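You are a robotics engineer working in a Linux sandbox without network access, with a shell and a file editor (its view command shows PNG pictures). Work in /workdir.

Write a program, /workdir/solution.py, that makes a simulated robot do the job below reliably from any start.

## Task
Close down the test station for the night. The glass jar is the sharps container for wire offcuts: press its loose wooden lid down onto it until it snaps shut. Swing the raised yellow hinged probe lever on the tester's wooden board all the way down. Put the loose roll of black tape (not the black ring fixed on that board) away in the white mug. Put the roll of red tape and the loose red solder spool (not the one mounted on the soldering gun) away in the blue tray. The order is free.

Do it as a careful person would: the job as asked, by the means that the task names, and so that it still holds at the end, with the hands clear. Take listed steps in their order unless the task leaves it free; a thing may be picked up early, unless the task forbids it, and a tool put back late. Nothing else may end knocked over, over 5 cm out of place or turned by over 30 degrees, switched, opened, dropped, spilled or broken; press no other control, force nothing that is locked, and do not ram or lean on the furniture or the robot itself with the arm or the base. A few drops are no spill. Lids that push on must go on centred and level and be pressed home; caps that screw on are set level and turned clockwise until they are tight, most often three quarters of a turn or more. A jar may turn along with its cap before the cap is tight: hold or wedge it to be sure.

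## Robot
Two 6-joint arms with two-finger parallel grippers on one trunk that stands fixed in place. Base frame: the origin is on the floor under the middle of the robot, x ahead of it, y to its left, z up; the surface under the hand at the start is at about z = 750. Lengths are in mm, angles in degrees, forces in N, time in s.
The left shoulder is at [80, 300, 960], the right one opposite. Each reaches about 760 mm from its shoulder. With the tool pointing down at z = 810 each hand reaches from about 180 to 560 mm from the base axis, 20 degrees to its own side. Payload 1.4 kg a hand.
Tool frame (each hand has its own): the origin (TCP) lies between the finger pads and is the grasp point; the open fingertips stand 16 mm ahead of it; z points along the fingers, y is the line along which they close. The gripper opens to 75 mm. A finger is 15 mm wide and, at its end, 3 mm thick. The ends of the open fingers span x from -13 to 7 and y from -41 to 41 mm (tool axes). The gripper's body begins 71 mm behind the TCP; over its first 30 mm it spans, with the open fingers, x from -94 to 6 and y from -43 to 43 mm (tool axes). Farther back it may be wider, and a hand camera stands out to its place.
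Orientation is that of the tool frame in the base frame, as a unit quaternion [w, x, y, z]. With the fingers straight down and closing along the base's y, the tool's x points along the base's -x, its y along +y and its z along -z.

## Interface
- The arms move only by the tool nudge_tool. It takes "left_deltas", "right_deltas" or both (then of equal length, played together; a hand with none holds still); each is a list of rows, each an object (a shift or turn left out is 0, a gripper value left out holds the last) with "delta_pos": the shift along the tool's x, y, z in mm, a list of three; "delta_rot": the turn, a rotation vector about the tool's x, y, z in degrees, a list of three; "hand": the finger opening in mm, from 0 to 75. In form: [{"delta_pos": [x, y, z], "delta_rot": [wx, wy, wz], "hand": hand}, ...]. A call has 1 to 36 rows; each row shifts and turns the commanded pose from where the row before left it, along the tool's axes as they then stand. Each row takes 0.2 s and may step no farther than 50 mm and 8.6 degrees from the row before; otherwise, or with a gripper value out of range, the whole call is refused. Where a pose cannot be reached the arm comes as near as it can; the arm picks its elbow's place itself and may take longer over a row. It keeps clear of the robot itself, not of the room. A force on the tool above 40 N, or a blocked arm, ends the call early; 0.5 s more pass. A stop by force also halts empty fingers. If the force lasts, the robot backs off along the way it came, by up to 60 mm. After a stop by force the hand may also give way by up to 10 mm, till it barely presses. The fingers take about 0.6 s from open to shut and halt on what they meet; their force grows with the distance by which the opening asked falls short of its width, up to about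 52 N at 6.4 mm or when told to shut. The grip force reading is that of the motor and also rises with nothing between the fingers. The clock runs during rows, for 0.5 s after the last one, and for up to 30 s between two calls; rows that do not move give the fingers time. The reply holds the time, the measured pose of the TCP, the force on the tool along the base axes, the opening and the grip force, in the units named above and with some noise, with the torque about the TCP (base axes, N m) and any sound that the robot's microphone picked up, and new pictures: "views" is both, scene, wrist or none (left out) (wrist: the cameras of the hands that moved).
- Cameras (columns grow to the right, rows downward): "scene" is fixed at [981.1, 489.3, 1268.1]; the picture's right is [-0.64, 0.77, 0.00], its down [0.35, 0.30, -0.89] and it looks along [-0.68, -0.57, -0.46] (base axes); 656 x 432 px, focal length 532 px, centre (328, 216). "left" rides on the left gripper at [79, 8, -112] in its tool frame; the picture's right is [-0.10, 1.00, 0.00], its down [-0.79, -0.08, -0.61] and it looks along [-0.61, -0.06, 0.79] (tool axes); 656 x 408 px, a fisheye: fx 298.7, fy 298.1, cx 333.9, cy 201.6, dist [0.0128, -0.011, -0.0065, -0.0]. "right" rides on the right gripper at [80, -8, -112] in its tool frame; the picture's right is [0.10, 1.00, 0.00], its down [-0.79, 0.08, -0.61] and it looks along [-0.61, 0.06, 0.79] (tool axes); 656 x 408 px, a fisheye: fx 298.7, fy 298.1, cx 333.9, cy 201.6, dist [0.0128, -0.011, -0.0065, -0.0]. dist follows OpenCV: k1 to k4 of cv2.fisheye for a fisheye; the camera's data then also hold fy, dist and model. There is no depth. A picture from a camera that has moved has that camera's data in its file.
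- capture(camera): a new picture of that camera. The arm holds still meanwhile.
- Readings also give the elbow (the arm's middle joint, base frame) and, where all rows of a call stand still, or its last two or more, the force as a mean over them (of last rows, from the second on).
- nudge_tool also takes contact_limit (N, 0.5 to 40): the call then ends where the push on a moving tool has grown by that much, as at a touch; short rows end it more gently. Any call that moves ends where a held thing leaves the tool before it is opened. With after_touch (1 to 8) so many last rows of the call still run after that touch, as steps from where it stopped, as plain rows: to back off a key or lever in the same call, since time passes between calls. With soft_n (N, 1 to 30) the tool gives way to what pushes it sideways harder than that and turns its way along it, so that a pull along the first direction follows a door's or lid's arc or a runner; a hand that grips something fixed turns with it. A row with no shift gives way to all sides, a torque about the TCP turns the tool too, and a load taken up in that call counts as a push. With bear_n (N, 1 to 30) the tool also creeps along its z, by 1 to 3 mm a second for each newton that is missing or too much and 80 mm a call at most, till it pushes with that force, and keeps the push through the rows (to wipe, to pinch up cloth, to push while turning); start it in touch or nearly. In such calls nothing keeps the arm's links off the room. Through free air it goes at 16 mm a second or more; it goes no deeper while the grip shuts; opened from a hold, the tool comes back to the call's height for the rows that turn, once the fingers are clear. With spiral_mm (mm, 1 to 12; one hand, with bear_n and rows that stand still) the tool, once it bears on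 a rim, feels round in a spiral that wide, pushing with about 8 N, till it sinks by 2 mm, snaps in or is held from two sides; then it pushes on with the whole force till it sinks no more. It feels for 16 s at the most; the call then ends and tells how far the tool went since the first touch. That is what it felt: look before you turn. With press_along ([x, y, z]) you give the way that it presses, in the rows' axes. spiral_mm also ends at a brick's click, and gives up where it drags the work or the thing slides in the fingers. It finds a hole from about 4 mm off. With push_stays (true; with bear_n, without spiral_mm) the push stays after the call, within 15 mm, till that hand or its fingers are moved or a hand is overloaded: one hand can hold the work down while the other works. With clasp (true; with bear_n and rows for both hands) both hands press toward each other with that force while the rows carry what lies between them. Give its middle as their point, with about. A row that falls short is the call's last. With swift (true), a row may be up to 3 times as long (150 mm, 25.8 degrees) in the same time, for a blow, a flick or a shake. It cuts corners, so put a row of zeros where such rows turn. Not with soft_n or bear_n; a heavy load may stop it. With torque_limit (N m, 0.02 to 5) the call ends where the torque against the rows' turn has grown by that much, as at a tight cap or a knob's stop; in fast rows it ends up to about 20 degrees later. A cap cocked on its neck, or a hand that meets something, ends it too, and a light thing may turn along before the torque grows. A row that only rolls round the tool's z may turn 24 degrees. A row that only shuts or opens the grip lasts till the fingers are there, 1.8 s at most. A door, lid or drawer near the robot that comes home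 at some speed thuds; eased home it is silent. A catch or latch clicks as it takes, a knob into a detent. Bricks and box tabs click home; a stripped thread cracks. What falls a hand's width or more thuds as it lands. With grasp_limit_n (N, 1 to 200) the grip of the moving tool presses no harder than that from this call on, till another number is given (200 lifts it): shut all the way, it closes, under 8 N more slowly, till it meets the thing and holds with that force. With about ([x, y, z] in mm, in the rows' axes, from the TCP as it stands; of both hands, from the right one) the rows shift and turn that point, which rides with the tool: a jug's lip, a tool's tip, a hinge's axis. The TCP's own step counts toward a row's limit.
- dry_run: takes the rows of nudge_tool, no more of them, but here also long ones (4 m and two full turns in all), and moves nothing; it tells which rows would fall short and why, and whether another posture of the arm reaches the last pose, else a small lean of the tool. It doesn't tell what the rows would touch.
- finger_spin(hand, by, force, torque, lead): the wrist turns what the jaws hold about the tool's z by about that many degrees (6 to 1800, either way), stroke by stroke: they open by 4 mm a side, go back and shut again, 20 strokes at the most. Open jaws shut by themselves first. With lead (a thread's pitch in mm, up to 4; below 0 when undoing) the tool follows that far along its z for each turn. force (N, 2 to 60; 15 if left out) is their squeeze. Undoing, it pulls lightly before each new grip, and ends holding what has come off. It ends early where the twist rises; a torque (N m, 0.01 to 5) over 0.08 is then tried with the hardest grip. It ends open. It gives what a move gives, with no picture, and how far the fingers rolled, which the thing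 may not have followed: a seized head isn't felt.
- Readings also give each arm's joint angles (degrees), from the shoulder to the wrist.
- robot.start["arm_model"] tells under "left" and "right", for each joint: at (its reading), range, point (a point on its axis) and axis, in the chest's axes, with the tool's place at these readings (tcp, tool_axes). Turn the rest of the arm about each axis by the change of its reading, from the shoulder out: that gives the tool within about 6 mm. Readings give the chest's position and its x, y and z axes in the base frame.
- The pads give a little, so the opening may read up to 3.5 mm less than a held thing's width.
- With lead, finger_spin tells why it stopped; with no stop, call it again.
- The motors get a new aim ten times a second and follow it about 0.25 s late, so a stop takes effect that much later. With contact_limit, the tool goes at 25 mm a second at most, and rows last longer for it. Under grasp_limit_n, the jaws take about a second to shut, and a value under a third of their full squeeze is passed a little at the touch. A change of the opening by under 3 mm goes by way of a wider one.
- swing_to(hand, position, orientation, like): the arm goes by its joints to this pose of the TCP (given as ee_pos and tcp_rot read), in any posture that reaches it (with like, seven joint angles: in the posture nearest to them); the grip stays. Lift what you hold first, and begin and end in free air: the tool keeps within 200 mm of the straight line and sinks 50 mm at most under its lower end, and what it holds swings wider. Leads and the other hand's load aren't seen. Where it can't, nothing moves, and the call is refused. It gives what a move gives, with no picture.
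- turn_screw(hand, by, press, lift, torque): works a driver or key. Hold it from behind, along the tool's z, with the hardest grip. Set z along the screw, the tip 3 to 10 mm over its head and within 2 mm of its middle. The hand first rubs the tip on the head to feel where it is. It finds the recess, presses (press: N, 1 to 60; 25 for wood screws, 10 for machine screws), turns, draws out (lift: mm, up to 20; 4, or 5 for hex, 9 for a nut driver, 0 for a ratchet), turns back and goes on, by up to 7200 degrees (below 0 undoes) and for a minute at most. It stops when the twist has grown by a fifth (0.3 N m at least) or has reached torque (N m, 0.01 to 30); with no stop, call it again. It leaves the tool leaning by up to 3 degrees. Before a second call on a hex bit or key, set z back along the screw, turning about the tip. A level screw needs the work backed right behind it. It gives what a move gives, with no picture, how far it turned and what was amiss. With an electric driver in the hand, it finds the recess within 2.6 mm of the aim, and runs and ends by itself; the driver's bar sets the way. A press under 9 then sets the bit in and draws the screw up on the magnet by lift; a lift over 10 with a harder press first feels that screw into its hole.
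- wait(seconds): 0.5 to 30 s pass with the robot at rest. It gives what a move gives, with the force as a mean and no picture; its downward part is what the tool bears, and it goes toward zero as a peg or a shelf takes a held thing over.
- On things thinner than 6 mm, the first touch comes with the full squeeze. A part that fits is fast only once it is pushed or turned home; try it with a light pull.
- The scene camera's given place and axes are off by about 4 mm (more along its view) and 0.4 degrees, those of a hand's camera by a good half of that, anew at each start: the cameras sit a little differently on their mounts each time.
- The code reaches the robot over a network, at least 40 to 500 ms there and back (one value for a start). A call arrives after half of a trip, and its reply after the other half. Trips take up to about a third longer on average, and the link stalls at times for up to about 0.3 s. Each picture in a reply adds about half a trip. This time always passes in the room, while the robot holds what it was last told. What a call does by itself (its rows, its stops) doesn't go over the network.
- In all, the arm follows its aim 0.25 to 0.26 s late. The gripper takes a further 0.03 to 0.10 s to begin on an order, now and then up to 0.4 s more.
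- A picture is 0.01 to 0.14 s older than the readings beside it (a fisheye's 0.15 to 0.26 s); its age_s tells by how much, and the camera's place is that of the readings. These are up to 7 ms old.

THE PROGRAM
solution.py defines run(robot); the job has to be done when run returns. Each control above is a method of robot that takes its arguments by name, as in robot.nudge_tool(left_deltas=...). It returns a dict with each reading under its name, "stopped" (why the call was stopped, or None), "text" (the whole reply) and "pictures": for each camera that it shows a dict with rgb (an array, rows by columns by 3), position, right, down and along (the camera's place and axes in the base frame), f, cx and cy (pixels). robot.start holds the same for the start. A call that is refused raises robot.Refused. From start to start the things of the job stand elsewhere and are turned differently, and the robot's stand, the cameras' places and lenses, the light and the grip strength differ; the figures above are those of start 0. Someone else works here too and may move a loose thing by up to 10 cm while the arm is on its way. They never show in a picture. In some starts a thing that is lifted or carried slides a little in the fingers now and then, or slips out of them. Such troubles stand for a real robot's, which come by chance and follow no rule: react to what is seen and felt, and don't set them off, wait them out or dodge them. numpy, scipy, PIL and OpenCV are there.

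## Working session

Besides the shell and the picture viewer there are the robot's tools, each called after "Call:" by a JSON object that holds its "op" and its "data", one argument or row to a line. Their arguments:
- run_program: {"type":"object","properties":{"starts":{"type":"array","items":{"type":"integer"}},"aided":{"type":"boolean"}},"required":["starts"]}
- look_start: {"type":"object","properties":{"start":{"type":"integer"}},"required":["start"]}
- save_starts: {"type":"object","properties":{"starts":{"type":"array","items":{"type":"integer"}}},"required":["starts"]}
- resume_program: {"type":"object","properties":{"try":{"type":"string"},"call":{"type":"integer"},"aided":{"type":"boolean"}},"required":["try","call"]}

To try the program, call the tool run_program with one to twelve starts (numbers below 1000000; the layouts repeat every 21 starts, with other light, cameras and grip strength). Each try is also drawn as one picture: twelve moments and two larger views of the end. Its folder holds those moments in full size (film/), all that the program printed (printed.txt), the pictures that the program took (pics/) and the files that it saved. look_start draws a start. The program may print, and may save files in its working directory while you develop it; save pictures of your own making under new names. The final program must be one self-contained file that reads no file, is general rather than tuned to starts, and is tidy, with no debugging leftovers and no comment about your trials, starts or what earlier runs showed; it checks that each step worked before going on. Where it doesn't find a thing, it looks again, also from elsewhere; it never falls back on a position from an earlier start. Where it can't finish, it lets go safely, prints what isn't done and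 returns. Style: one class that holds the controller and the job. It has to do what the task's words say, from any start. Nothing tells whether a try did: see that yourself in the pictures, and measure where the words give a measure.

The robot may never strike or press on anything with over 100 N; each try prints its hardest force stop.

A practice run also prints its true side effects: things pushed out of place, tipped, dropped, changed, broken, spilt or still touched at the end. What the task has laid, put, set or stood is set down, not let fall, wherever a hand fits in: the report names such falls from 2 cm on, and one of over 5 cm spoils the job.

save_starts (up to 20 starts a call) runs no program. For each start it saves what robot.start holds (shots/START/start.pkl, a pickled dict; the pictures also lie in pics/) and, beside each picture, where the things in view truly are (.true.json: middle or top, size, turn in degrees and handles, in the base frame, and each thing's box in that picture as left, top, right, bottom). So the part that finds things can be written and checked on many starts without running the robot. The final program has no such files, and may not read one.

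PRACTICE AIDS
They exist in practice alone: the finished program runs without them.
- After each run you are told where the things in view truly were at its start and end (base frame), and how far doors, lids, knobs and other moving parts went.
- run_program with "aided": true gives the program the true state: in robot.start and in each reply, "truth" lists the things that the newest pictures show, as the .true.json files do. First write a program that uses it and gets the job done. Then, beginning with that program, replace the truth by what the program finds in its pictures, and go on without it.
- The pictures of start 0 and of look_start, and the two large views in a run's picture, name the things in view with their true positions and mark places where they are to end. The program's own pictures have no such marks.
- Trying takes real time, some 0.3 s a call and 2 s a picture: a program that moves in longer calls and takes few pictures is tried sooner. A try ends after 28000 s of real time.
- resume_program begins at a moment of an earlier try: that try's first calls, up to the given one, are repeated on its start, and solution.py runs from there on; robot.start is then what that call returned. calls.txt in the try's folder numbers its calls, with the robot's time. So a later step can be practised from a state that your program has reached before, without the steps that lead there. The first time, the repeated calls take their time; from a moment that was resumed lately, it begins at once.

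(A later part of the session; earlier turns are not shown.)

```bash
cd /workdir; ls; ls runs | tail -15; cmp solution.py dev/final_c.py && echo same; wc solution.py; ls runs/045_start15004
```

```text
__pycache__
dev
pics
runs
shots
solution.py
start0
042_start4410
043_start4410
044_start4410
045_start15004
045_start27165
045_start31006
045_start44187
045_start5040
045_start5061
045_start58208
045_start70009
045_start8122
045_start86230
045_start91251
045_start9143
same
 1237  7683 64417 solution.py
calls.txt
film
film.png
pics
printed.txt
solution.py
```

```bash
cd /workdir; for d in runs/045_*; do echo "== $d"; cat $d/printed.txt 2>/dev/null | head -20; done
```

```text
== runs/045_start15004
red tape: the red tape has been moved
The test station is closed down.
== runs/045_start27165
The test station is closed down.
== runs/045_start31006
The test station is closed down.
== runs/045_start44187
The test station is closed down.
== runs/045_start5040
The test station is closed down.
== runs/045_start5061
The test station is closed down.
== runs/045_start58208
The test station is closed down.
== runs/045_start70009
The test station is closed down.
== runs/045_start8122
The test station is closed down.
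== runs/045_start86230
The test station is closed down.
== runs/045_start91251
The test station is closed down.
== runs/045_start9143
The test station is closed down.
```

View /workdir/runs/045_start15004/film.png

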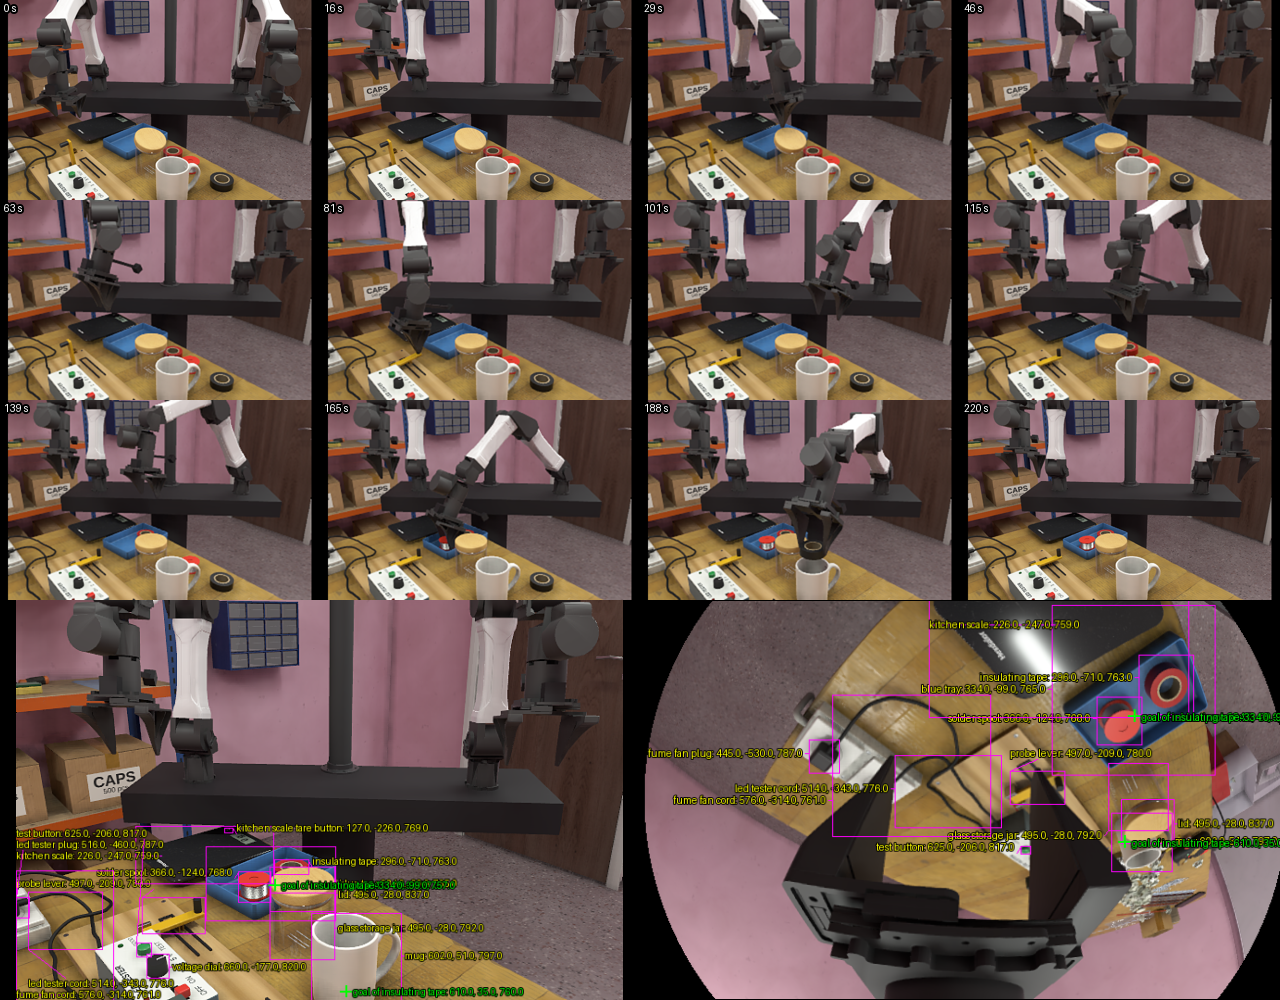

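Call:
{"op": "run_program", "data": {
  "starts": [126001,147002,168005,189007,210009,231011,252013,273014,294015,315018,336019,357020]
}}

```text
start 126001: the program ran to its end; ended at 268 s after 165 calls; force stops 0; side effects: none; picture: runs/046_start126001/film.png
truly, at the start (base frame, mm): glass storage jar middle [495.0, -28.0, 792.0], turned -135.0 degrees; probe lever middle [534.0, -246.0, 823.0], turned to 95.0 degrees (shut 0.0, open 95.0); insulating tape middle [571.0, 159.0, 759.0], turned -49.0 degrees; mug middle [615.0, 37.0, 797.0], turned 151.0 degrees; solder spool middle [453.0, 99.0, 764.0], turned -76.0 degrees; blue tray middle [333.0, -101.0, 765.0], turned -139.0 degrees; insulating tape middle [372.0, 49.0, 759.0], turned -125.0 degrees; led tester cord middle [514.0, -343.0, 776.0]; kitchen scale middle [226.0, -247.0, 759.0], turned -135.0 degrees; led tester plug middle [516.0, -460.0, 787.0], turned -135.0 degrees; fume fan cord middle [576.0, -314.0, 761.0]; fume fan plug middle [445.0, -530.0, 787.0], turned -135.0 degrees; test button middle [625.0, -206.0, 817.0], slid to -0.0 (shut 0.0, open 4.0); soldering gun plug middle [455.0, 125.0, 665.0], turned -135.0 degrees; gun power switch middle [664.0, 307.0, 786.0], slid to 8.0 (shut 0.0, open 8.0); lid middle [492.0, -32.0, 844.0], turned -135.0 degrees
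truly, at the end (base frame, mm): glass storage jar middle [500.0, -24.0, 792.0], turned -134.0 degrees; probe lever middle [497.0, -209.0, 780.0], turned to -0.0 degrees (shut 0.0, open 95.0); mug middle [615.0, 37.0, 797.0], turned 151.0 degrees; solder spool middle [299.0, -68.0, 768.0], turned -136.0 degrees; blue tray middle [328.0, -105.0, 765.0], turned -139.0 degrees; insulating tape middle [356.0, -136.0, 763.0], turned -142.0 degrees; kitchen scale middle [226.0, -247.0, 759.0], turned -135.0 degrees; led tester cord middle [514.0, -343.0, 776.0]; fume fan plug middle [445.0, -530.0, 787.0], turned -135.0 degrees; led tester plug middle [516.0, -460.0, 787.0], turned -135.0 degrees; fume fan cord middle [576.0, -314.0, 761.0]; test button middle [625.0, -206.0, 817.0], slid to -0.0 (shut 0.0, open 4.0); lid middle [500.0, -24.0, 838.0], turned -134.0 degrees; soldering gun plug middle [455.0, 125.0, 665.0], turned -135.0 degrees; gun power switch middle [664.0, 307.0, 786.0], slid to 8.0 (shut 0.0, open 8.0); voltage dial middle [660.0, -177.0, 820.0], turned to 0.0 degrees (shut -40.0, open 40.0)
truly, parts that move: probe lever turns from 0 (shut) to 95 (open) degrees: 95 at the start, 0 to 95 on the way, -0 at the end; test button slides from 0 (shut) to 4 (open) mm: -0 at the start, -0 to -0 on the way, -0 at the end; gun power switch slides from 0 (shut) to 8 (open) mm: 8 at the start, 8 to 8 on the way, 8 at the end; voltage dial turns from -40 (shut) to 40 (open) degrees: 0 at the start, 0 to 0 on the way, 0 at the end; tester power switch slides from 0 (shut) to 12 (open) mm: 0 at the start, 0 to 0 on the way, 0 at the end; pliers handle turns from 0 (shut) to 32 (open) degrees: 17 at the start, 17 to 17 on the way, 17 at the end; kitchen scale tare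 button slides from 0 (shut) to 2 (open) mm: -0 at the start, -0 to -0 on the way, -0 at the end
lid: the lid is still askew
spool: stopped in row 8 (left hand): the held thing left the tool; the commanded pose is now the measured one
The test station is closed down.

start 147002: the program ran to its end; ended at 242 s after 127 calls; force stops 0; side effects: none; picture: runs/046_start147002/film.png
truly, at the start (base frame, mm): glass storage jar middle [495.0, -28.0, 792.0], turned -135.0 degrees; probe lever middle [534.0, -246.0, 823.0], turned to 95.0 degrees (shut 0.0, open 95.0); insulating tape middle [586.0, 193.0, 759.0], turned 158.0 degrees; mug middle [634.0, 38.0, 797.0], turned -88.0 degrees; solder spool middle [445.0, 103.0, 764.0], turned 10.0 degrees; blue tray middle [361.0, -119.0, 765.0], turned -133.0 degrees; insulating tape middle [385.0, 19.0, 759.0], turned -43.0 degrees; kitchen scale middle [226.0, -247.0, 759.0], turned -135.0 degrees; kitchen scale tare button middle [127.0, -226.0, 769.0], slid to -0.0 (shut 0.0, open 2.0); lid middle [492.0, -32.0, 844.0], turned -135.0 degrees; led tester cord middle [514.0, -343.0, 776.0]; soldering gun plug middle [455.0, 125.0, 665.0], turned -135.0 degrees; gun power switch middle [664.0, 307.0, 786.0], slid to 8.0 (shut 0.0, open 8.0)
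truly, at the end (base frame, mm): glass storage jar middle [495.0, -28.0, 792.0], turned -135.0 degrees; probe lever middle [497.0, -209.0, 780.0], turned to -0.0 degrees (shut 0.0, open 95.0); mug middle [634.0, 38.0, 797.0], turned -88.0 degrees; solder spool middle [325.0, -85.0, 768.0], turned -47.0 degrees; blue tray middle [360.0, -119.0, 765.0], turned -133.0 degrees; insulating tape middle [390.0, -149.0, 763.0], turned -138.0 degrees; kitchen scale middle [226.0, -247.0, 759.0], turned -135.0 degrees; led tester cord middle [514.0, -343.0, 776.0]; kitchen scale tare button middle [127.0, -226.0, 769.0], slid to -0.0 (shut 0.0, open 2.0); fume fan plug middle [445.0, -530.0, 787.0], turned -135.0 degrees; led tester plug middle [516.0, -460.0, 787.0], turned -135.0 degrees; fume fan cord middle [576.0, -314.0, 761.0]; test button middle [625.0, -206.0, 817.0], slid to -0.0 (shut 0.0, open 4.0); lid middle [496.0, -28.0, 838.0], turned -135.0 degrees; soldering gun plug middle [455.0, 125.0, 665.0], turned -135.0 degrees; gun power switch middle [664.0, 307.0, 786.0], slid to 8.0 (shut 0.0, open 8.0)
truly, parts that move: probe lever turns from 0 (shut) to 95 (open) degrees: 95 at the start, 0 to 95 on the way, -0 at the end; kitchen scale tare button slides from 0 (shut) to 2 (open) mm: -0 at the start, -0 to -0 on the way, -0 at the end; gun power switch slides from 0 (shut) to 8 (open) mm: 8 at the start, 8 to 8 on the way, 8 at the end; test button slides from 0 (shut) to 4 (open) mm: -0 at the start, -0 to -0 on the way, -0 at the end; voltage dial turns from -40 (shut) to 40 (open) degrees: 0 at the start, 0 to 0 on the way, 0 at the end; tester power switch slides from 0 (shut) to 12 (open) mm: 0 at the start, 0 to 0 on the way, 0 at the end; pliers handle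 turns from 0 (shut) to 32 (open) degrees: 17 at the start, 17 to 17 on the way, 17 at the end; solder feed trigger slides from 0 (shut) to 9 (open) mm: -0 at the start, -0 to -0 on the way, -0 at the end
The test station is closed down.

start 168005: the program ran to its end; ended at 232 s after 149 calls; force stops 0; side effects: none; picture: runs/046_start168005/film.png
truly, at the start (base frame, mm): glass storage jar middle [495.0, -28.0, 792.0], turned -135.0 degrees; probe lever middle [534.0, -246.0, 823.0], turned to 95.0 degrees (shut 0.0, open 95.0); insulating tape middle [538.0, 165.0, 759.0], turned -131.0 degrees; mug middle [584.0, 47.0, 797.0], turned -64.0 degrees; solder spool middle [468.0, 110.0, 764.0], turned 158.0 degrees; blue tray middle [316.0, -62.0, 765.0], turned 46.0 degrees; insulating tape middle [386.0, 48.0, 759.0], turned 34.0 degrees; led tester cord middle [514.0, -343.0, 776.0]; led tester plug middle [516.0, -460.0, 787.0], turned -135.0 degrees; fume fan cord middle [576.0, -314.0, 761.0]; kitchen scale middle [226.0, -247.0, 759.0], turned -135.0 degrees; fume fan plug middle [445.0, -530.0, 787.0], turned -135.0 degrees; test button middle [625.0, -206.0, 817.0], slid to -0.0 (shut 0.0, open 4.0); soldering gun plug middle [455.0, 125.0, 665.0], turned -135.0 degrees; gun power switch middle [664.0, 307.0, 786.0], slid to 8.0 (shut 0.0, open 8.0); lid middle [492.0, -32.0, 844.0], turned -135.0 degrees
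truly, at the end (base frame, mm): glass storage jar middle [495.0, -28.0, 792.0], turned -135.0 degrees; probe lever middle [497.0, -209.0, 780.0], turned to -0.0 degrees (shut 0.0, open 95.0); mug middle [584.0, 47.0, 797.0], turned -63.0 degrees; solder spool middle [345.0, -91.0, 768.0], turned 114.0 degrees; blue tray middle [314.0, -63.0, 765.0], turned 46.0 degrees; insulating tape middle [282.0, -31.0, 763.0], turned 16.0 degrees; kitchen scale middle [226.0, -247.0, 759.0], turned -135.0 degrees; led tester cord middle [514.0, -343.0, 776.0]; fume fan plug middle [445.0, -530.0, 787.0], turned -135.0 degrees; led tester plug middle [516.0, -460.0, 787.0], turned -135.0 degrees; fume fan cord middle [576.0, -314.0, 761.0]; test button middle [625.0, -206.0, 817.0], slid to -0.0 (shut 0.0, open 4.0); lid middle [496.0, -28.0, 838.0], turned -134.0 degrees; soldering gun plug middle [455.0, 125.0, 665.0], turned -135.0 degrees; gun power switch middle [664.0, 307.0, 786.0], slid to 8.0 (shut 0.0, open 8.0); voltage dial middle [660.0, -177.0, 820.0], turned to 0.0 degrees (shut -40.0, open 40.0)
truly, parts that move: probe lever turns from 0 (shut) to 95 (open) degrees: 95 at the start, -0 to 95 on the way, -0 at the end; test button slides from 0 (shut) to 4 (open) mm: -0 at the start, -0 to -0 on the way, -0 at the end; gun power switch slides from 0 (shut) to 8 (open) mm: 8 at the start, 8 to 8 on the way, 8 at the end; voltage dial turns from -40 (shut) to 40 (open) degrees: 0 at the start, 0 to 0 on the way, 0 at the end; tester power switch slides from 0 (shut) to 12 (open) mm: 0 at the start, 0 to 0 on the way, 0 at the end; kitchen scale tare button slides from 0 (shut) to 2 (open) mm: -0 at the start, -0 to -0 on the way, -0 at the end; pliers handle turns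 from 0 (shut) to 32 (open) degrees: 17 at the start, 17 to 17 on the way, 17 at the end
lid: the lid is still askew
The test station is closed down.

start 189007: the program ran to its end; ended at 226 s after 122 calls; force stops 0; side effects: none; picture: runs/046_start189007/film.png
truly, at the start (base frame, mm): glass storage jar middle [495.0, -28.0, 792.0], turned -135.0 degrees; probe lever middle [534.0, -246.0, 823.0], turned to 95.0 degrees (shut 0.0, open 95.0); insulating tape middle [591.0, 165.0, 759.0], turned 80.0 degrees; mug middle [630.0, 50.0, 797.0], turned -135.0 degrees; solder spool middle [445.0, 127.0, 764.0], turned -160.0 degrees; blue tray middle [327.0, -99.0, 765.0], turned -133.0 degrees; insulating tape middle [381.0, 22.0, 759.0], turned 25.0 degrees; led tester cord middle [514.0, -343.0, 776.0]; kitchen scale middle [226.0, -247.0, 759.0], turned -135.0 degrees; led tester plug middle [516.0, -460.0, 787.0], turned -135.0 degrees; fume fan cord middle [576.0, -314.0, 761.0]; fume fan plug middle [445.0, -530.0, 787.0], turned -135.0 degrees; test button middle [625.0, -206.0, 817.0], slid to -0.0 (shut 0.0, open 4.0); soldering gun plug middle [455.0, 125.0, 665.0], turned -135.0 degrees; lid middle [492.0, -32.0, 844.0], turned -135.0 degrees; voltage dial middle [660.0, -177.0, 820.0], turned to 0.0 degrees (shut -40.0, open 40.0)
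truly, at the end (base frame, mm): glass storage jar middle [495.0, -28.0, 792.0], turned -135.0 degrees; probe lever middle [497.0, -209.0, 780.0], turned to -0.0 degrees (shut 0.0, open 95.0); mug middle [630.0, 50.0, 797.0], turned -135.0 degrees; solder spool middle [291.0, -66.0, 768.0], turned 167.0 degrees; blue tray middle [327.0, -99.0, 765.0], turned -133.0 degrees; insulating tape middle [356.0, -124.0, 763.0], turned 86.0 degrees; kitchen scale middle [226.0, -247.0, 759.0], turned -135.0 degrees; led tester cord middle [514.0, -343.0, 776.0]; fume fan plug middle [445.0, -530.0, 787.0], turned -135.0 degrees; led tester plug middle [516.0, -460.0, 787.0], turned -135.0 degrees; fume fan cord middle [576.0, -314.0, 761.0]; lid middle [495.0, -28.0, 838.0], turned -135.0 degrees; test button middle [625.0, -206.0, 817.0], slid to -0.0 (shut 0.0, open 4.0); soldering gun plug middle [455.0, 125.0, 665.0], turned -135.0 degrees; voltage dial middle [660.0, -177.0, 820.0], turned to 0.0 degrees (shut -40.0, open 40.0); soldering gun middle [700.0, 338.0, 766.0], turned -133.0 degrees
truly, parts that move: probe lever turns from 0 (shut) to 95 (open) degrees: 95 at the start, -0 to 95 on the way, -0 at the end; test button slides from 0 (shut) to 4 (open) mm: -0 at the start, -0 to -0 on the way, -0 at the end; voltage dial turns from -40 (shut) to 40 (open) degrees: 0 at the start, 0 to 0 on the way, 0 at the end; tester power switch slides from 0 (shut) to 12 (open) mm: 0 at the start, 0 to 0 on the way, 0 at the end; kitchen scale tare button slides from 0 (shut) to 2 (open) mm: -0 at the start, -0 to -0 on the way, -0 at the end; pliers handle turns from 0 (shut) to 32 (open) degrees: 17 at the start, 17 to 17 on the way, 17 at the end; gun power switch slides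 from 0 (shut) to 8 (open) mm: 8 at the start, 8 to 8 on the way, 8 at the end
The test station is closed down.

start 210009: the program ran to its end; ended at 242 s after 129 calls; force stops 0; side effects: none; picture: runs/046_start210009/film.png
truly, at the start (base frame, mm): glass storage jar middle [530.0, -64.0, 792.0], turned -135.0 degrees; probe lever middle [570.0, -281.0, 823.0], turned to 95.0 degrees (shut 0.0, open 95.0); insulating tape middle [581.0, 111.0, 759.0], turned -163.0 degrees; mug middle [661.0, 25.0, 797.0], turned 73.0 degrees; solder spool middle [495.0, 71.0, 764.0], turned -135.0 degrees; blue tray middle [371.0, -151.0, 765.0], turned -136.0 degrees; insulating tape middle [455.0, 10.0, 759.0], turned -44.0 degrees; kitchen scale middle [262.0, -283.0, 759.0], turned -135.0 degrees; kitchen scale tare button middle [162.0, -261.0, 769.0], slid to -0.0 (shut 0.0, open 2.0); lid middle [527.0, -67.0, 844.0], turned -135.0 degrees; led tester cord middle [550.0, -379.0, 776.0]
truly, at the end (base frame, mm): glass storage jar middle [531.0, -63.0, 792.0], turned -135.0 degrees; probe lever middle [532.0, -244.0, 780.0], turned to -0.0 degrees (shut 0.0, open 95.0); mug middle [661.0, 25.0, 797.0], turned 74.0 degrees; solder spool middle [341.0, -120.0, 768.0], turned 168.0 degrees; blue tray middle [371.0, -151.0, 765.0], turned -135.0 degrees; insulating tape middle [393.0, -189.0, 763.0], turned -149.0 degrees; kitchen scale middle [262.0, -283.0, 759.0], turned -135.0 degrees; kitchen scale tare button middle [162.0, -261.0, 769.0], slid to -0.0 (shut 0.0, open 2.0); led tester cord middle [550.0, -379.0, 776.0]; fume fan plug middle [481.0, -566.0, 787.0], turned -135.0 degrees; led tester plug middle [552.0, -495.0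, 787.0], turned -135.0 degrees; lid middle [531.0, -63.0, 837.0], turned -135.0 degrees; fume fan cord middle [612.0, -350.0, 761.0]; test button middle [660.0, -242.0, 817.0], slid to -0.0 (shut 0.0, open 4.0); soldering gun plug middle [490.0, 90.0, 665.0], turned -135.0 degrees; voltage dial middle [696.0, -212.0, 820.0], turned to 0.0 degrees (shut -40.0, open 40.0)
truly, parts that move: probe lever turns from 0 (shut) to 95 (open) degrees: 95 at the start, 0 to 95 on the way, -0 at the end; kitchen scale tare button slides from 0 (shut) to 2 (open) mm: -0 at the start, -0 to -0 on the way, -0 at the end; test button slides from 0 (shut) to 4 (open) mm: -0 at the start, -0 to -0 on the way, -0 at the end; voltage dial turns from -40 (shut) to 40 (open) degrees: 0 at the start, 0 to 0 on the way, 0 at the end; tester power switch slides from 0 (shut) to 12 (open) mm: 0 at the start, 0 to 0 on the way, 0 at the end; top bench drawer unit drawer slides from 0 (shut) to 315 (open) mm: 0 at the start, 0 to 0 on the way, 0 at the end; pliers handle turns from 0 (shut) to 32 (open) degrees: 17 at the start, 17 to 17 on the way, 17 at the end; gun power switch slides from 0 (shut) to 8 (open) mm: 8 at the start, 8 to 8 on the way, 8 at the end
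The test station is closed down.

start 231011: the program ran to its end; ended at 207 s after 127 calls; force stops 1, the hardest at 40 N; side effects: none; picture: runs/046_start231011/film.png
truly, at the start (base frame, mm): glass storage jar middle [495.0, -28.0, 792.0], turned -135.0 degrees; probe lever middle [534.0, -246.0, 823.0], turned to 95.0 degrees (shut 0.0, open 95.0); insulating tape middle [564.0, 152.0, 759.0], turned -29.0 degrees; mug middle [627.0, 44.0, 797.0], turned -97.0 degrees; solder spool middle [459.0, 86.0, 764.0], turned 175.0 degrees; blue tray middle [350.0, -110.0, 765.0], turned -132.0 degrees; insulating tape middle [392.0, 21.0, 759.0], turned -114.0 degrees; led tester cord middle [514.0, -343.0, 776.0]; kitchen scale middle [226.0, -247.0, 759.0], turned -135.0 degrees; fume fan cord middle [576.0, -314.0, 761.0]; led tester plug middle [516.0, -460.0, 787.0], turned -135.0 degrees; fume fan plug middle [445.0, -530.0, 787.0], turned -135.0 degrees; test button middle [625.0, -206.0, 817.0], slid to -0.0 (shut 0.0, open 4.0); gun power switch middle [664.0, 307.0, 786.0], slid to 8.0 (shut 0.0, open 8.0); soldering gun plug middle [455.0, 125.0, 665.0], turned -135.0 degrees; lid middle [492.0, -32.0, 844.0], turned -135.0 degrees
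truly, at the end (base frame, mm): glass storage jar middle [495.0, -28.0, 792.0], turned -135.0 degrees; probe lever middle [497.0, -209.0, 780.0], turned to -0.0 degrees (shut 0.0, open 95.0); mug middle [627.0, 44.0, 797.0], turned -97.0 degrees; solder spool middle [313.0, -77.0, 768.0], turned -168.0 degrees; blue tray middle [350.0, -110.0, 765.0], turned -132.0 degrees; insulating tape middle [380.0, -141.0, 763.0], turned -93.0 degrees; kitchen scale middle [226.0, -247.0, 759.0], turned -135.0 degrees; led tester cord middle [514.0, -343.0, 776.0]; fume fan plug middle [445.0, -530.0, 787.0], turned -135.0 degrees; led tester plug middle [516.0, -460.0, 787.0], turned -135.0 degrees; fume fan cord middle [576.0, -314.0, 761.0]; test button middle [625.0, -206.0, 817.0], slid to -0.0 (shut 0.0, open 4.0); lid middle [495.0, -28.0, 838.0], turned -135.0 degrees; soldering gun plug middle [455.0, 125.0, 665.0], turned -135.0 degrees; gun power switch middle [664.0, 307.0, 786.0], slid to 8.0 (shut 0.0, open 8.0); voltage dial middle [660.0, -177.0, 820.0], turned to 0.0 degrees (shut -40.0, open 40.0)
truly, parts that move: probe lever turns from 0 (shut) to 95 (open) degrees: 95 at the start, -0 to 95 on the way, -0 at the end; test button slides from 0 (shut) to 4 (open) mm: -0 at the start, -0 to -0 on the way, -0 at the end; gun power switch slides from 0 (shut) to 8 (open) mm: 8 at the start, 8 to 8 on the way, 8 at the end; voltage dial turns from -40 (shut) to 40 (open) degrees: 0 at the start, 0 to 0 on the way, 0 at the end; tester power switch slides from 0 (shut) to 12 (open) mm: 0 at the start, 0 to 0 on the way, 0 at the end; kitchen scale tare button slides from 0 (shut) to 2 (open) mm: -0 at the start, -0 to -0 on the way, -0 at the end; pliers handle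 turns from 0 (shut) to 32 (open) degrees: 17 at the start, 17 to 17 on the way, 17 at the end
lid: stopped in row 2 (right hand): the force on the tool passed its limit at 40 N (the readings are from after the stop); the commanded pose is now the measured one
The test station is closed down.

start 252013: the program ran to its end; ended at 204 s after 129 calls; force stops 0; side effects: none; picture: runs/046_start252013/film.png
truly, at the start (base frame, mm): glass storage jar middle [495.0, -28.0, 792.0], turned -135.0 degrees; probe lever middle [534.0, -246.0, 823.0], turned to 95.0 degrees (shut 0.0, open 95.0); insulating tape middle [561.0, 159.0, 759.0], turned -30.0 degrees; mug middle [635.0, 98.0, 797.0], turned 45.0 degrees; solder spool middle [429.0, 109.0, 764.0], turned 123.0 degrees; blue tray middle [366.0, -144.0, 765.0], turned -140.0 degrees; insulating tape middle [383.0, 13.0, 759.0], turned 41.0 degrees; led tester cord middle [514.0, -343.0, 776.0]; fume fan cord middle [576.0, -314.0, 761.0]; kitchen scale middle [226.0, -247.0, 759.0], turned -135.0 degrees; led tester plug middle [516.0, -460.0, 787.0], turned -135.0 degrees; fume fan plug middle [445.0, -530.0, 787.0], turned -135.0 degrees; test button middle [625.0, -206.0, 817.0], slid to -0.0 (shut 0.0, open 4.0); soldering gun plug middle [455.0, 125.0, 665.0], turned -135.0 degrees; lid middle [492.0, -32.0, 844.0], turned -135.0 degrees; voltage dial middle [660.0, -177.0, 820.0], turned to 0.0 degrees (shut -40.0, open 40.0)
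truly, at the end (base frame, mm): glass storage jar middle [495.0, -28.0, 792.0], turned -135.0 degrees; probe lever middle [497.0, -209.0, 780.0], turned to -0.0 degrees (shut 0.0, open 95.0); mug middle [635.0, 98.0, 797.0], turned 45.0 degrees; solder spool middle [333.0, -108.0, 768.0], turned 108.0 degrees; blue tray middle [366.0, -144.0, 765.0], turned -140.0 degrees; insulating tape middle [391.0, -180.0, 763.0], turned 57.0 degrees; kitchen scale middle [226.0, -247.0, 759.0], turned -135.0 degrees; led tester cord middle [514.0, -343.0, 776.0]; kitchen scale tare button middle [127.0, -226.0, 769.0], slid to -0.0 (shut 0.0, open 2.0); fume fan plug middle [445.0, -530.0, 787.0], turned -135.0 degrees; led tester plug middle [516.0, -460.0, 787.0], turned -135.0 degrees; fume fan cord middle [576.0, -314.0, 761.0]; test button middle [625.0, -206.0, 817.0], slid to -0.0 (shut 0.0, open 4.0); lid middle [495.0, -28.0, 838.0], turned -131.0 degrees; soldering gun plug middle [455.0, 125.0, 665.0], turned -135.0 degrees; voltage dial middle [660.0, -177.0, 820.0], turned to 0.0 degrees (shut -40.0, open 40.0)
truly, parts that move: probe lever turns from 0 (shut) to 95 (open) degrees: 95 at the start, 0 to 95 on the way, -0 at the end; test button slides from 0 (shut) to 4 (open) mm: -0 at the start, -0 to -0 on the way, -0 at the end; voltage dial turns from -40 (shut) to 40 (open) degrees: 0 at the start, 0 to 0 on the way, 0 at the end; kitchen scale tare button slides from 0 (shut) to 2 (open) mm: -0 at the start, -0 to -0 on the way, -0 at the end; tester power switch slides from 0 (shut) to 12 (open) mm: 0 at the start, 0 to 0 on the way, 0 at the end; pliers handle turns from 0 (shut) to 32 (open) degrees: 17 at the start, 17 to 17 on the way, 17 at the end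; gun power switch slides from 0 (shut) to 8 (open) mm: 8 at the start, 8 to 8 on the way, 8 at the end
The test station is closed down.

start 273014: the program ran to its end; ended at 247 s after 131 calls; force stops 0; side effects: none; picture: runs/046_start273014/film.png
truly, at the start (base frame, mm): glass storage jar middle [495.0, -28.0, 792.0], turned -135.0 degrees; probe lever middle [534.0, -246.0, 823.0], turned to 95.0 degrees (shut 0.0, open 95.0); insulating tape middle [535.0, 146.0, 759.0], turned 128.0 degrees; mug middle [613.0, 64.0, 797.0], turned 135.0 degrees; solder spool middle [460.0, 106.0, 764.0], turned -135.0 degrees; blue tray middle [350.0, -110.0, 765.0], turned -132.0 degrees; insulating tape middle [395.0, 54.0, 759.0], turned -140.0 degrees; led tester cord middle [514.0, -343.0, 776.0]; kitchen scale middle [226.0, -247.0, 759.0], turned -135.0 degrees; fume fan cord middle [576.0, -314.0, 761.0]; led tester plug middle [516.0, -460.0, 787.0], turned -135.0 degrees; fume fan plug middle [445.0, -530.0, 787.0], turned -135.0 degrees; test button middle [625.0, -206.0, 817.0], slid to -0.0 (shut 0.0, open 4.0); soldering gun plug middle [455.0, 125.0, 665.0], turned -135.0 degrees; lid middle [492.0, -32.0, 844.0], turned -135.0 degrees; voltage dial middle [660.0, -177.0, 820.0], turned to 0.0 degrees (shut -40.0, open 40.0)
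truly, at the end (base frame, mm): glass storage jar middle [495.0, -28.0, 792.0], turned -135.0 degrees; probe lever middle [497.0, -209.0, 780.0], turned to -0.0 degrees (shut 0.0, open 95.0); mug middle [613.0, 64.0, 797.0], turned 135.0 degrees; solder spool middle [311.0, -75.0, 768.0], turned 179.0 degrees; blue tray middle [350.0, -110.0, 765.0], turned -132.0 degrees; insulating tape middle [380.0, -135.0, 763.0], turned 125.0 degrees; kitchen scale middle [226.0, -247.0, 759.0], turned -135.0 degrees; kitchen scale tare button middle [127.0, -226.0, 769.0], slid to -0.0 (shut 0.0, open 2.0); led tester cord middle [514.0, -343.0, 776.0]; fume fan plug middle [445.0, -530.0, 787.0], turned -135.0 degrees; led tester plug middle [516.0, -460.0, 787.0], turned -135.0 degrees; fume fan cord middle [576.0, -314.0, 761.0]; test button middle [625.0, -206.0, 817.0], slid to -0.0 (shut 0.0, open 4.0); lid middle [495.0, -28.0, 838.0], turned -136.0 degrees; soldering gun plug middle [455.0, 125.0, 665.0], turned -135.0 degrees; voltage dial middle [660.0, -177.0, 820.0], turned to 0.0 degrees (shut -40.0, open 40.0)
truly, parts that move: probe lever turns from 0 (shut) to 95 (open) degrees: 95 at the start, -0 to 95 on the way, -0 at the end; test button slides from 0 (shut) to 4 (open) mm: -0 at the start, -0 to -0 on the way, -0 at the end; voltage dial turns from -40 (shut) to 40 (open) degrees: 0 at the start, 0 to 0 on the way, 0 at the end; kitchen scale tare button slides from 0 (shut) to 2 (open) mm: -0 at the start, -0 to -0 on the way, -0 at the end; tester power switch slides from 0 (shut) to 12 (open) mm: 0 at the start, 0 to 0 on the way, 0 at the end; pliers handle turns from 0 (shut) to 32 (open) degrees: 17 at the start, 17 to 17 on the way, 17 at the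 end; gun power switch slides from 0 (shut) to 8 (open) mm: 8 at the start, 8 to 8 on the way, 8 at the end
red tape: the red tape has been moved
The test station is closed down.

start 294015: the program ran to its end; ended at 213 s after 129 calls; force stops 0; side effects: none; picture: runs/046_start294015/film.png
truly, at the start (base frame, mm): glass storage jar middle [530.0, -64.0, 792.0], turned -135.0 degrees; probe lever middle [570.0, -281.0, 823.0], turned to 95.0 degrees (shut 0.0, open 95.0); insulating tape middle [617.0, 172.0, 759.0], turned -51.0 degrees; mug middle [656.0, 7.0, 797.0], turned -37.0 degrees; solder spool middle [523.0, 112.0, 764.0], turned -107.0 degrees; blue tray middle [356.0, -118.0, 765.0], turned -122.0 degrees; insulating tape middle [433.0, 4.0, 759.0], turned -101.0 degrees; kitchen scale middle [262.0, -283.0, 759.0], turned -135.0 degrees; kitchen scale tare button middle [162.0, -261.0, 769.0], slid to -0.0 (shut 0.0, open 2.0); lid middle [527.0, -67.0, 844.0], turned -135.0 degrees; led tester cord middle [550.0, -379.0, 776.0]
truly, at the end (base frame, mm): glass storage jar middle [530.0, -64.0, 792.0], turned -135.0 degrees; probe lever middle [532.0, -244.0, 780.0], turned to -0.0 degrees (shut 0.0, open 95.0); mug middle [656.0, 7.0, 797.0], turned -37.0 degrees; solder spool middle [315.0, -88.0, 768.0], turned -142.0 degrees; blue tray middle [356.0, -118.0, 765.0], turned -122.0 degrees; insulating tape middle [391.0, -140.0, 763.0], turned -96.0 degrees; kitchen scale middle [262.0, -283.0, 759.0], turned -135.0 degrees; kitchen scale tare button middle [162.0, -261.0, 769.0], slid to -0.0 (shut 0.0, open 2.0); led tester cord middle [550.0, -379.0, 776.0]; fume fan plug middle [481.0, -566.0,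 787.0], turned -135.0 degrees; led tester plug middle [552.0, -495.0, 787.0], turned -135.0 degrees; lid middle [531.0, -63.0, 838.0], turned -136.0 degrees; fume fan cord middle [612.0, -350.0, 761.0]; test button middle [660.0, -242.0, 817.0], slid to -0.0 (shut 0.0, open 4.0); soldering gun plug middle [490.0, 90.0, 665.0], turned -135.0 degrees; voltage dial middle [696.0, -212.0, 820.0], turned to 0.0 degrees (shut -40.0, open 40.0)
truly, parts that move: probe lever turns from 0 (shut) to 95 (open) degrees: 95 at the start, -0 to 95 on the way, -0 at the end; kitchen scale tare button slides from 0 (shut) to 2 (open) mm: -0 at the start, -0 to -0 on the way, -0 at the end; test button slides from 0 (shut) to 4 (open) mm: -0 at the start, -0 to -0 on the way, -0 at the end; voltage dial turns from -40 (shut) to 40 (open) degrees: 0 at the start, 0 to 0 on the way, 0 at the end; tester power switch slides from 0 (shut) to 12 (open) mm: 0 at the start, 0 to 0 on the way, 0 at the end; top bench drawer unit drawer slides from 0 (shut) to 315 (open) mm: 0 at the start, 0 to 0 on the way, 0 at the end; gun power switch slides from 0 (shut) to 8 (open) mm: 8 at the start, 8 to 8 on the way, 8 at the end; pliers handle turns from 0 (shut) to 32 (open) degrees: 17 at the start, 17 to 17 on the way, 17 at the end
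The test station is closed down.

start 315018: the program ran to its end; ended at 256 s after 160 calls; force stops 0; side effects: none; picture: runs/046_start315018/film.png
truly, at the start (base frame, mm): glass storage jar middle [495.0, -28.0, 792.0], turned -135.0 degrees; probe lever middle [534.0, -246.0, 823.0], turned to 95.0 degrees (shut 0.0, open 95.0); insulating tape middle [560.0, 164.0, 759.0], turned -43.0 degrees; mug middle [641.0, 34.0, 797.0], turned -113.0 degrees; solder spool middle [450.0, 123.0, 764.0], turned 71.0 degrees; blue tray middle [315.0, -83.0, 765.0], turned 53.0 degrees; insulating tape middle [402.0, 30.0, 759.0], turned 36.0 degrees; led tester cord middle [514.0, -343.0, 776.0]; led tester plug middle [516.0, -460.0, 787.0], turned -135.0 degrees; fume fan cord middle [576.0, -314.0, 761.0]; kitchen scale middle [226.0, -247.0, 759.0], turned -135.0 degrees; fume fan plug middle [445.0, -530.0, 787.0], turned -135.0 degrees; test button middle [625.0, -206.0, 817.0], slid to -0.0 (shut 0.0, open 4.0); soldering gun plug middle [455.0, 125.0, 665.0], turned -135.0 degrees; lid middle [492.0, -32.0, 844.0], turned -135.0 degrees; voltage dial middle [660.0, -177.0, 820.0], turned to 0.0 degrees (shut -40.0, open 40.0)
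truly, at the end (base frame, mm): glass storage jar middle [495.0, -28.0, 792.0], turned -135.0 degrees; probe lever middle [497.0, -209.0, 780.0], turned to -0.0 degrees (shut 0.0, open 95.0); mug middle [641.0, 34.0, 797.0], turned -113.0 degrees; solder spool middle [274.0, -55.0, 768.0], turned 21.0 degrees; blue tray middle [315.0, -83.0, 765.0], turned 53.0 degrees; insulating tape middle [345.0, -117.0, 763.0], turned 39.0 degrees; kitchen scale middle [226.0, -247.0, 759.0], turned -135.0 degrees; led tester cord middle [514.0, -343.0, 776.0]; fume fan plug middle [445.0, -530.0, 787.0], turned -135.0 degrees; led tester plug middle [516.0, -460.0, 787.0], turned -135.0 degrees; fume fan cord middle [576.0, -314.0, 761.0]; test button middle [625.0, -206.0, 817.0], slid to -0.0 (shut 0.0, open 4.0); lid middle [496.0, -28.0, 838.0], turned -138.0 degrees; soldering gun plug middle [455.0, 125.0, 665.0], turned -135.0 degrees; voltage dial middle [660.0, -177.0, 820.0], turned to 0.0 degrees (shut -40.0, open 40.0); soldering gun middle [700.0, 338.0, 766.0], turned -133.0 degrees
truly, parts that move: probe lever turns from 0 (shut) to 95 (open) degrees: 95 at the start, -0 to 95 on the way, -0 at the end; test button slides from 0 (shut) to 4 (open) mm: -0 at the start, -0 to -0 on the way, -0 at the end; voltage dial turns from -40 (shut) to 40 (open) degrees: 0 at the start, 0 to 0 on the way, 0 at the end; tester power switch slides from 0 (shut) to 12 (open) mm: 0 at the start, 0 to 0 on the way, 0 at the end; pliers handle turns from 0 (shut) to 32 (open) degrees: 17 at the start, 17 to 17 on the way, 17 at the end; gun power switch slides from 0 (shut) to 8 (open) mm: 8 at the start, 8 to 8 on the way, 8 at the end; fan switch slides from 0 (shut) to 12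 (open) mm: 0 at the start, 0 to 0 on the way, 0 at the end
lid: the lid is still askew
The test station is closed down.

start 336019: the program ran to its end; ended at 249 s after 129 calls; force stops 0; side effects: none; picture: runs/046_start336019/film.png
truly, at the start (base frame, mm): glass storage jar middle [495.0, -28.0, 792.0], turned -135.0 degrees; probe lever middle [534.0, -246.0, 823.0], turned to 95.0 degrees (shut 0.0, open 95.0); insulating tape middle [566.0, 177.0, 759.0], turned 160.0 degrees; mug middle [625.0, 32.0, 797.0], turned 17.0 degrees; solder spool middle [447.0, 119.0, 764.0], turned 174.0 degrees; blue tray middle [350.0, -110.0, 765.0], turned -132.0 degrees; insulating tape middle [368.0, 44.0, 759.0], turned -138.0 degrees; kitchen scale middle [226.0, -247.0, 759.0], turned -135.0 degrees; lid middle [492.0, -32.0, 844.0], turned -135.0 degrees; led tester cord middle [514.0, -343.0, 776.0]; soldering gun plug middle [455.0, 125.0, 665.0], turned -135.0 degrees; test button middle [625.0, -206.0, 817.0], slid to -0.0 (shut 0.0, open 4.0)
truly, at the end (base frame, mm): glass storage jar middle [495.0, -28.0, 792.0], turned -135.0 degrees; probe lever middle [497.0, -209.0, 780.0], turned to -0.0 degrees (shut 0.0, open 95.0); mug middle [625.0, 32.0, 797.0], turned 17.0 degrees; solder spool middle [314.0, -76.0, 768.0], turned 132.0 degrees; blue tray middle [349.0, -111.0, 765.0], turned -132.0 degrees; insulating tape middle [380.0, -139.0, 763.0], turned -152.0 degrees; kitchen scale middle [226.0, -247.0, 759.0], turned -135.0 degrees; led tester cord middle [514.0, -343.0, 776.0]; led tester plug middle [516.0, -460.0, 787.0], turned -135.0 degrees; fume fan plug middle [445.0, -530.0, 787.0], turned -135.0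 degrees; fume fan cord middle [576.0, -314.0, 761.0]; test button middle [625.0, -206.0, 817.0], slid to -0.0 (shut 0.0, open 4.0); lid middle [495.0, -28.0, 838.0], turned -136.0 degrees; soldering gun plug middle [455.0, 125.0, 665.0], turned -135.0 degrees; voltage dial middle [660.0, -177.0, 820.0], turned to 0.0 degrees (shut -40.0, open 40.0); soldering gun middle [700.0, 338.0, 766.0], turned -133.0 degrees
truly, parts that move: probe lever turns from 0 (shut) to 95 (open) degrees: 95 at the start, 0 to 95 on the way, -0 at the end; test button slides from 0 (shut) to 4 (open) mm: -0 at the start, -0 to -0 on the way, -0 at the end; voltage dial turns from -40 (shut) to 40 (open) degrees: 0 at the start, 0 to 0 on the way, 0 at the end; tester power switch slides from 0 (shut) to 12 (open) mm: 0 at the start, 0 to 0 on the way, 0 at the end; top bench drawer unit drawer slides from 0 (shut) to 315 (open) mm: 0 at the start, 0 to 0 on the way, 0 at the end; kitchen scale tare button slides from 0 (shut) to 2 (open) mm: -0 at the start, -0 to -0 on the way, -0 at the end; pliers handle turns from 0 (shut) to 32 (open) degrees: 17 at the start, 17 to 17 on the way, 17 at the end; gun power switch slides from 0 (shut) to 8 (open) mm: 8 at the start, 8 to 8 on the way, 8 at the end
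The test station is closed down.

start 357020: the program ran to its end; ended at 204 s after 128 calls; force stops 0; side effects: none; picture: runs/046_start357020/film.png
truly, at the start (base frame, mm): glass storage jar middle [495.0, -28.0, 792.0], turned -135.0 degrees; probe lever middle [534.0, -246.0, 823.0], turned to 95.0 degrees (shut 0.0, open 95.0); insulating tape middle [537.0, 170.0, 759.0], turned -135.0 degrees; mug middle [612.0, 56.0, 797.0], turned -177.0 degrees; solder spool middle [490.0, 103.0, 764.0], turned -162.0 degrees; blue tray middle [365.0, -109.0, 765.0], turned 43.0 degrees; insulating tape middle [412.0, 37.0, 759.0], turned -25.0 degrees; led tester cord middle [514.0, -343.0, 776.0]; kitchen scale middle [226.0, -247.0, 759.0], turned -135.0 degrees; fume fan cord middle [576.0, -314.0, 761.0]; led tester plug middle [516.0, -460.0, 787.0], turned -135.0 degrees; fume fan plug middle [445.0, -530.0, 787.0], turned -135.0 degrees; test button middle [625.0, -206.0, 817.0], slid to -0.0 (shut 0.0, open 4.0); soldering gun plug middle [455.0, 125.0, 665.0], turned -135.0 degrees; lid middle [492.0, -32.0, 844.0], turned -135.0 degrees; voltage dial middle [660.0, -177.0, 820.0], turned to 0.0 degrees (shut -40.0, open 40.0)
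truly, at the end (base frame, mm): glass storage jar middle [495.0, -28.0, 792.0], turned -135.0 degrees; probe lever middle [497.0, -209.0, 780.0], turned to -0.0 degrees (shut 0.0, open 95.0); mug middle [612.0, 56.0, 797.0], turned -177.0 degrees; solder spool middle [335.0, -75.0, 768.0], turned 137.0 degrees; blue tray middle [365.0, -109.0, 765.0], turned 43.0 degrees; insulating tape middle [395.0, -141.0, 763.0], turned -40.0 degrees; kitchen scale middle [226.0, -247.0, 759.0], turned -135.0 degrees; kitchen scale tare button middle [127.0, -226.0, 769.0], slid to -0.0 (shut 0.0, open 2.0); led tester cord middle [514.0, -343.0, 776.0]; fume fan plug middle [445.0, -530.0, 787.0], turned -135.0 degrees; led tester plug middle [516.0, -460.0, 787.0], turned -135.0 degrees; fume fan cord middle [576.0, -314.0, 761.0]; test button middle [625.0, -206.0, 817.0], slid to -0.0 (shut 0.0, open 4.0); lid middle [495.0, -28.0, 838.0], turned -137.0 degrees; soldering gun plug middle [455.0, 125.0, 665.0], turned -135.0 degrees; voltage dial middle [660.0, -177.0, 820.0], turned to 0.0 degrees (shut -40.0, open 40.0)
truly, parts that move: probe lever turns from 0 (shut) to 95 (open) degrees: 95 at the start, 0 to 95 on the way, -0 at the end; test button slides from 0 (shut) to 4 (open) mm: -0 at the start, -0 to -0 on the way, -0 at the end; voltage dial turns from -40 (shut) to 40 (open) degrees: 0 at the start, 0 to 0 on the way, 0 at the end; kitchen scale tare button slides from 0 (shut) to 2 (open) mm: -0 at the start, -0 to -0 on the way, -0 at the end; tester power switch slides from 0 (shut) to 12 (open) mm: 0 at the start, 0 to 0 on the way, 0 at the end; pliers handle turns from 0 (shut) to 32 (open) degrees: 17 at the start, 17 to 17 on the way, 17 at the end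; gun power switch slides from 0 (shut) to 8 (open) mm: 8 at the start, 8 to 8 on the way, 8 at the end
The test station is closed down.
```

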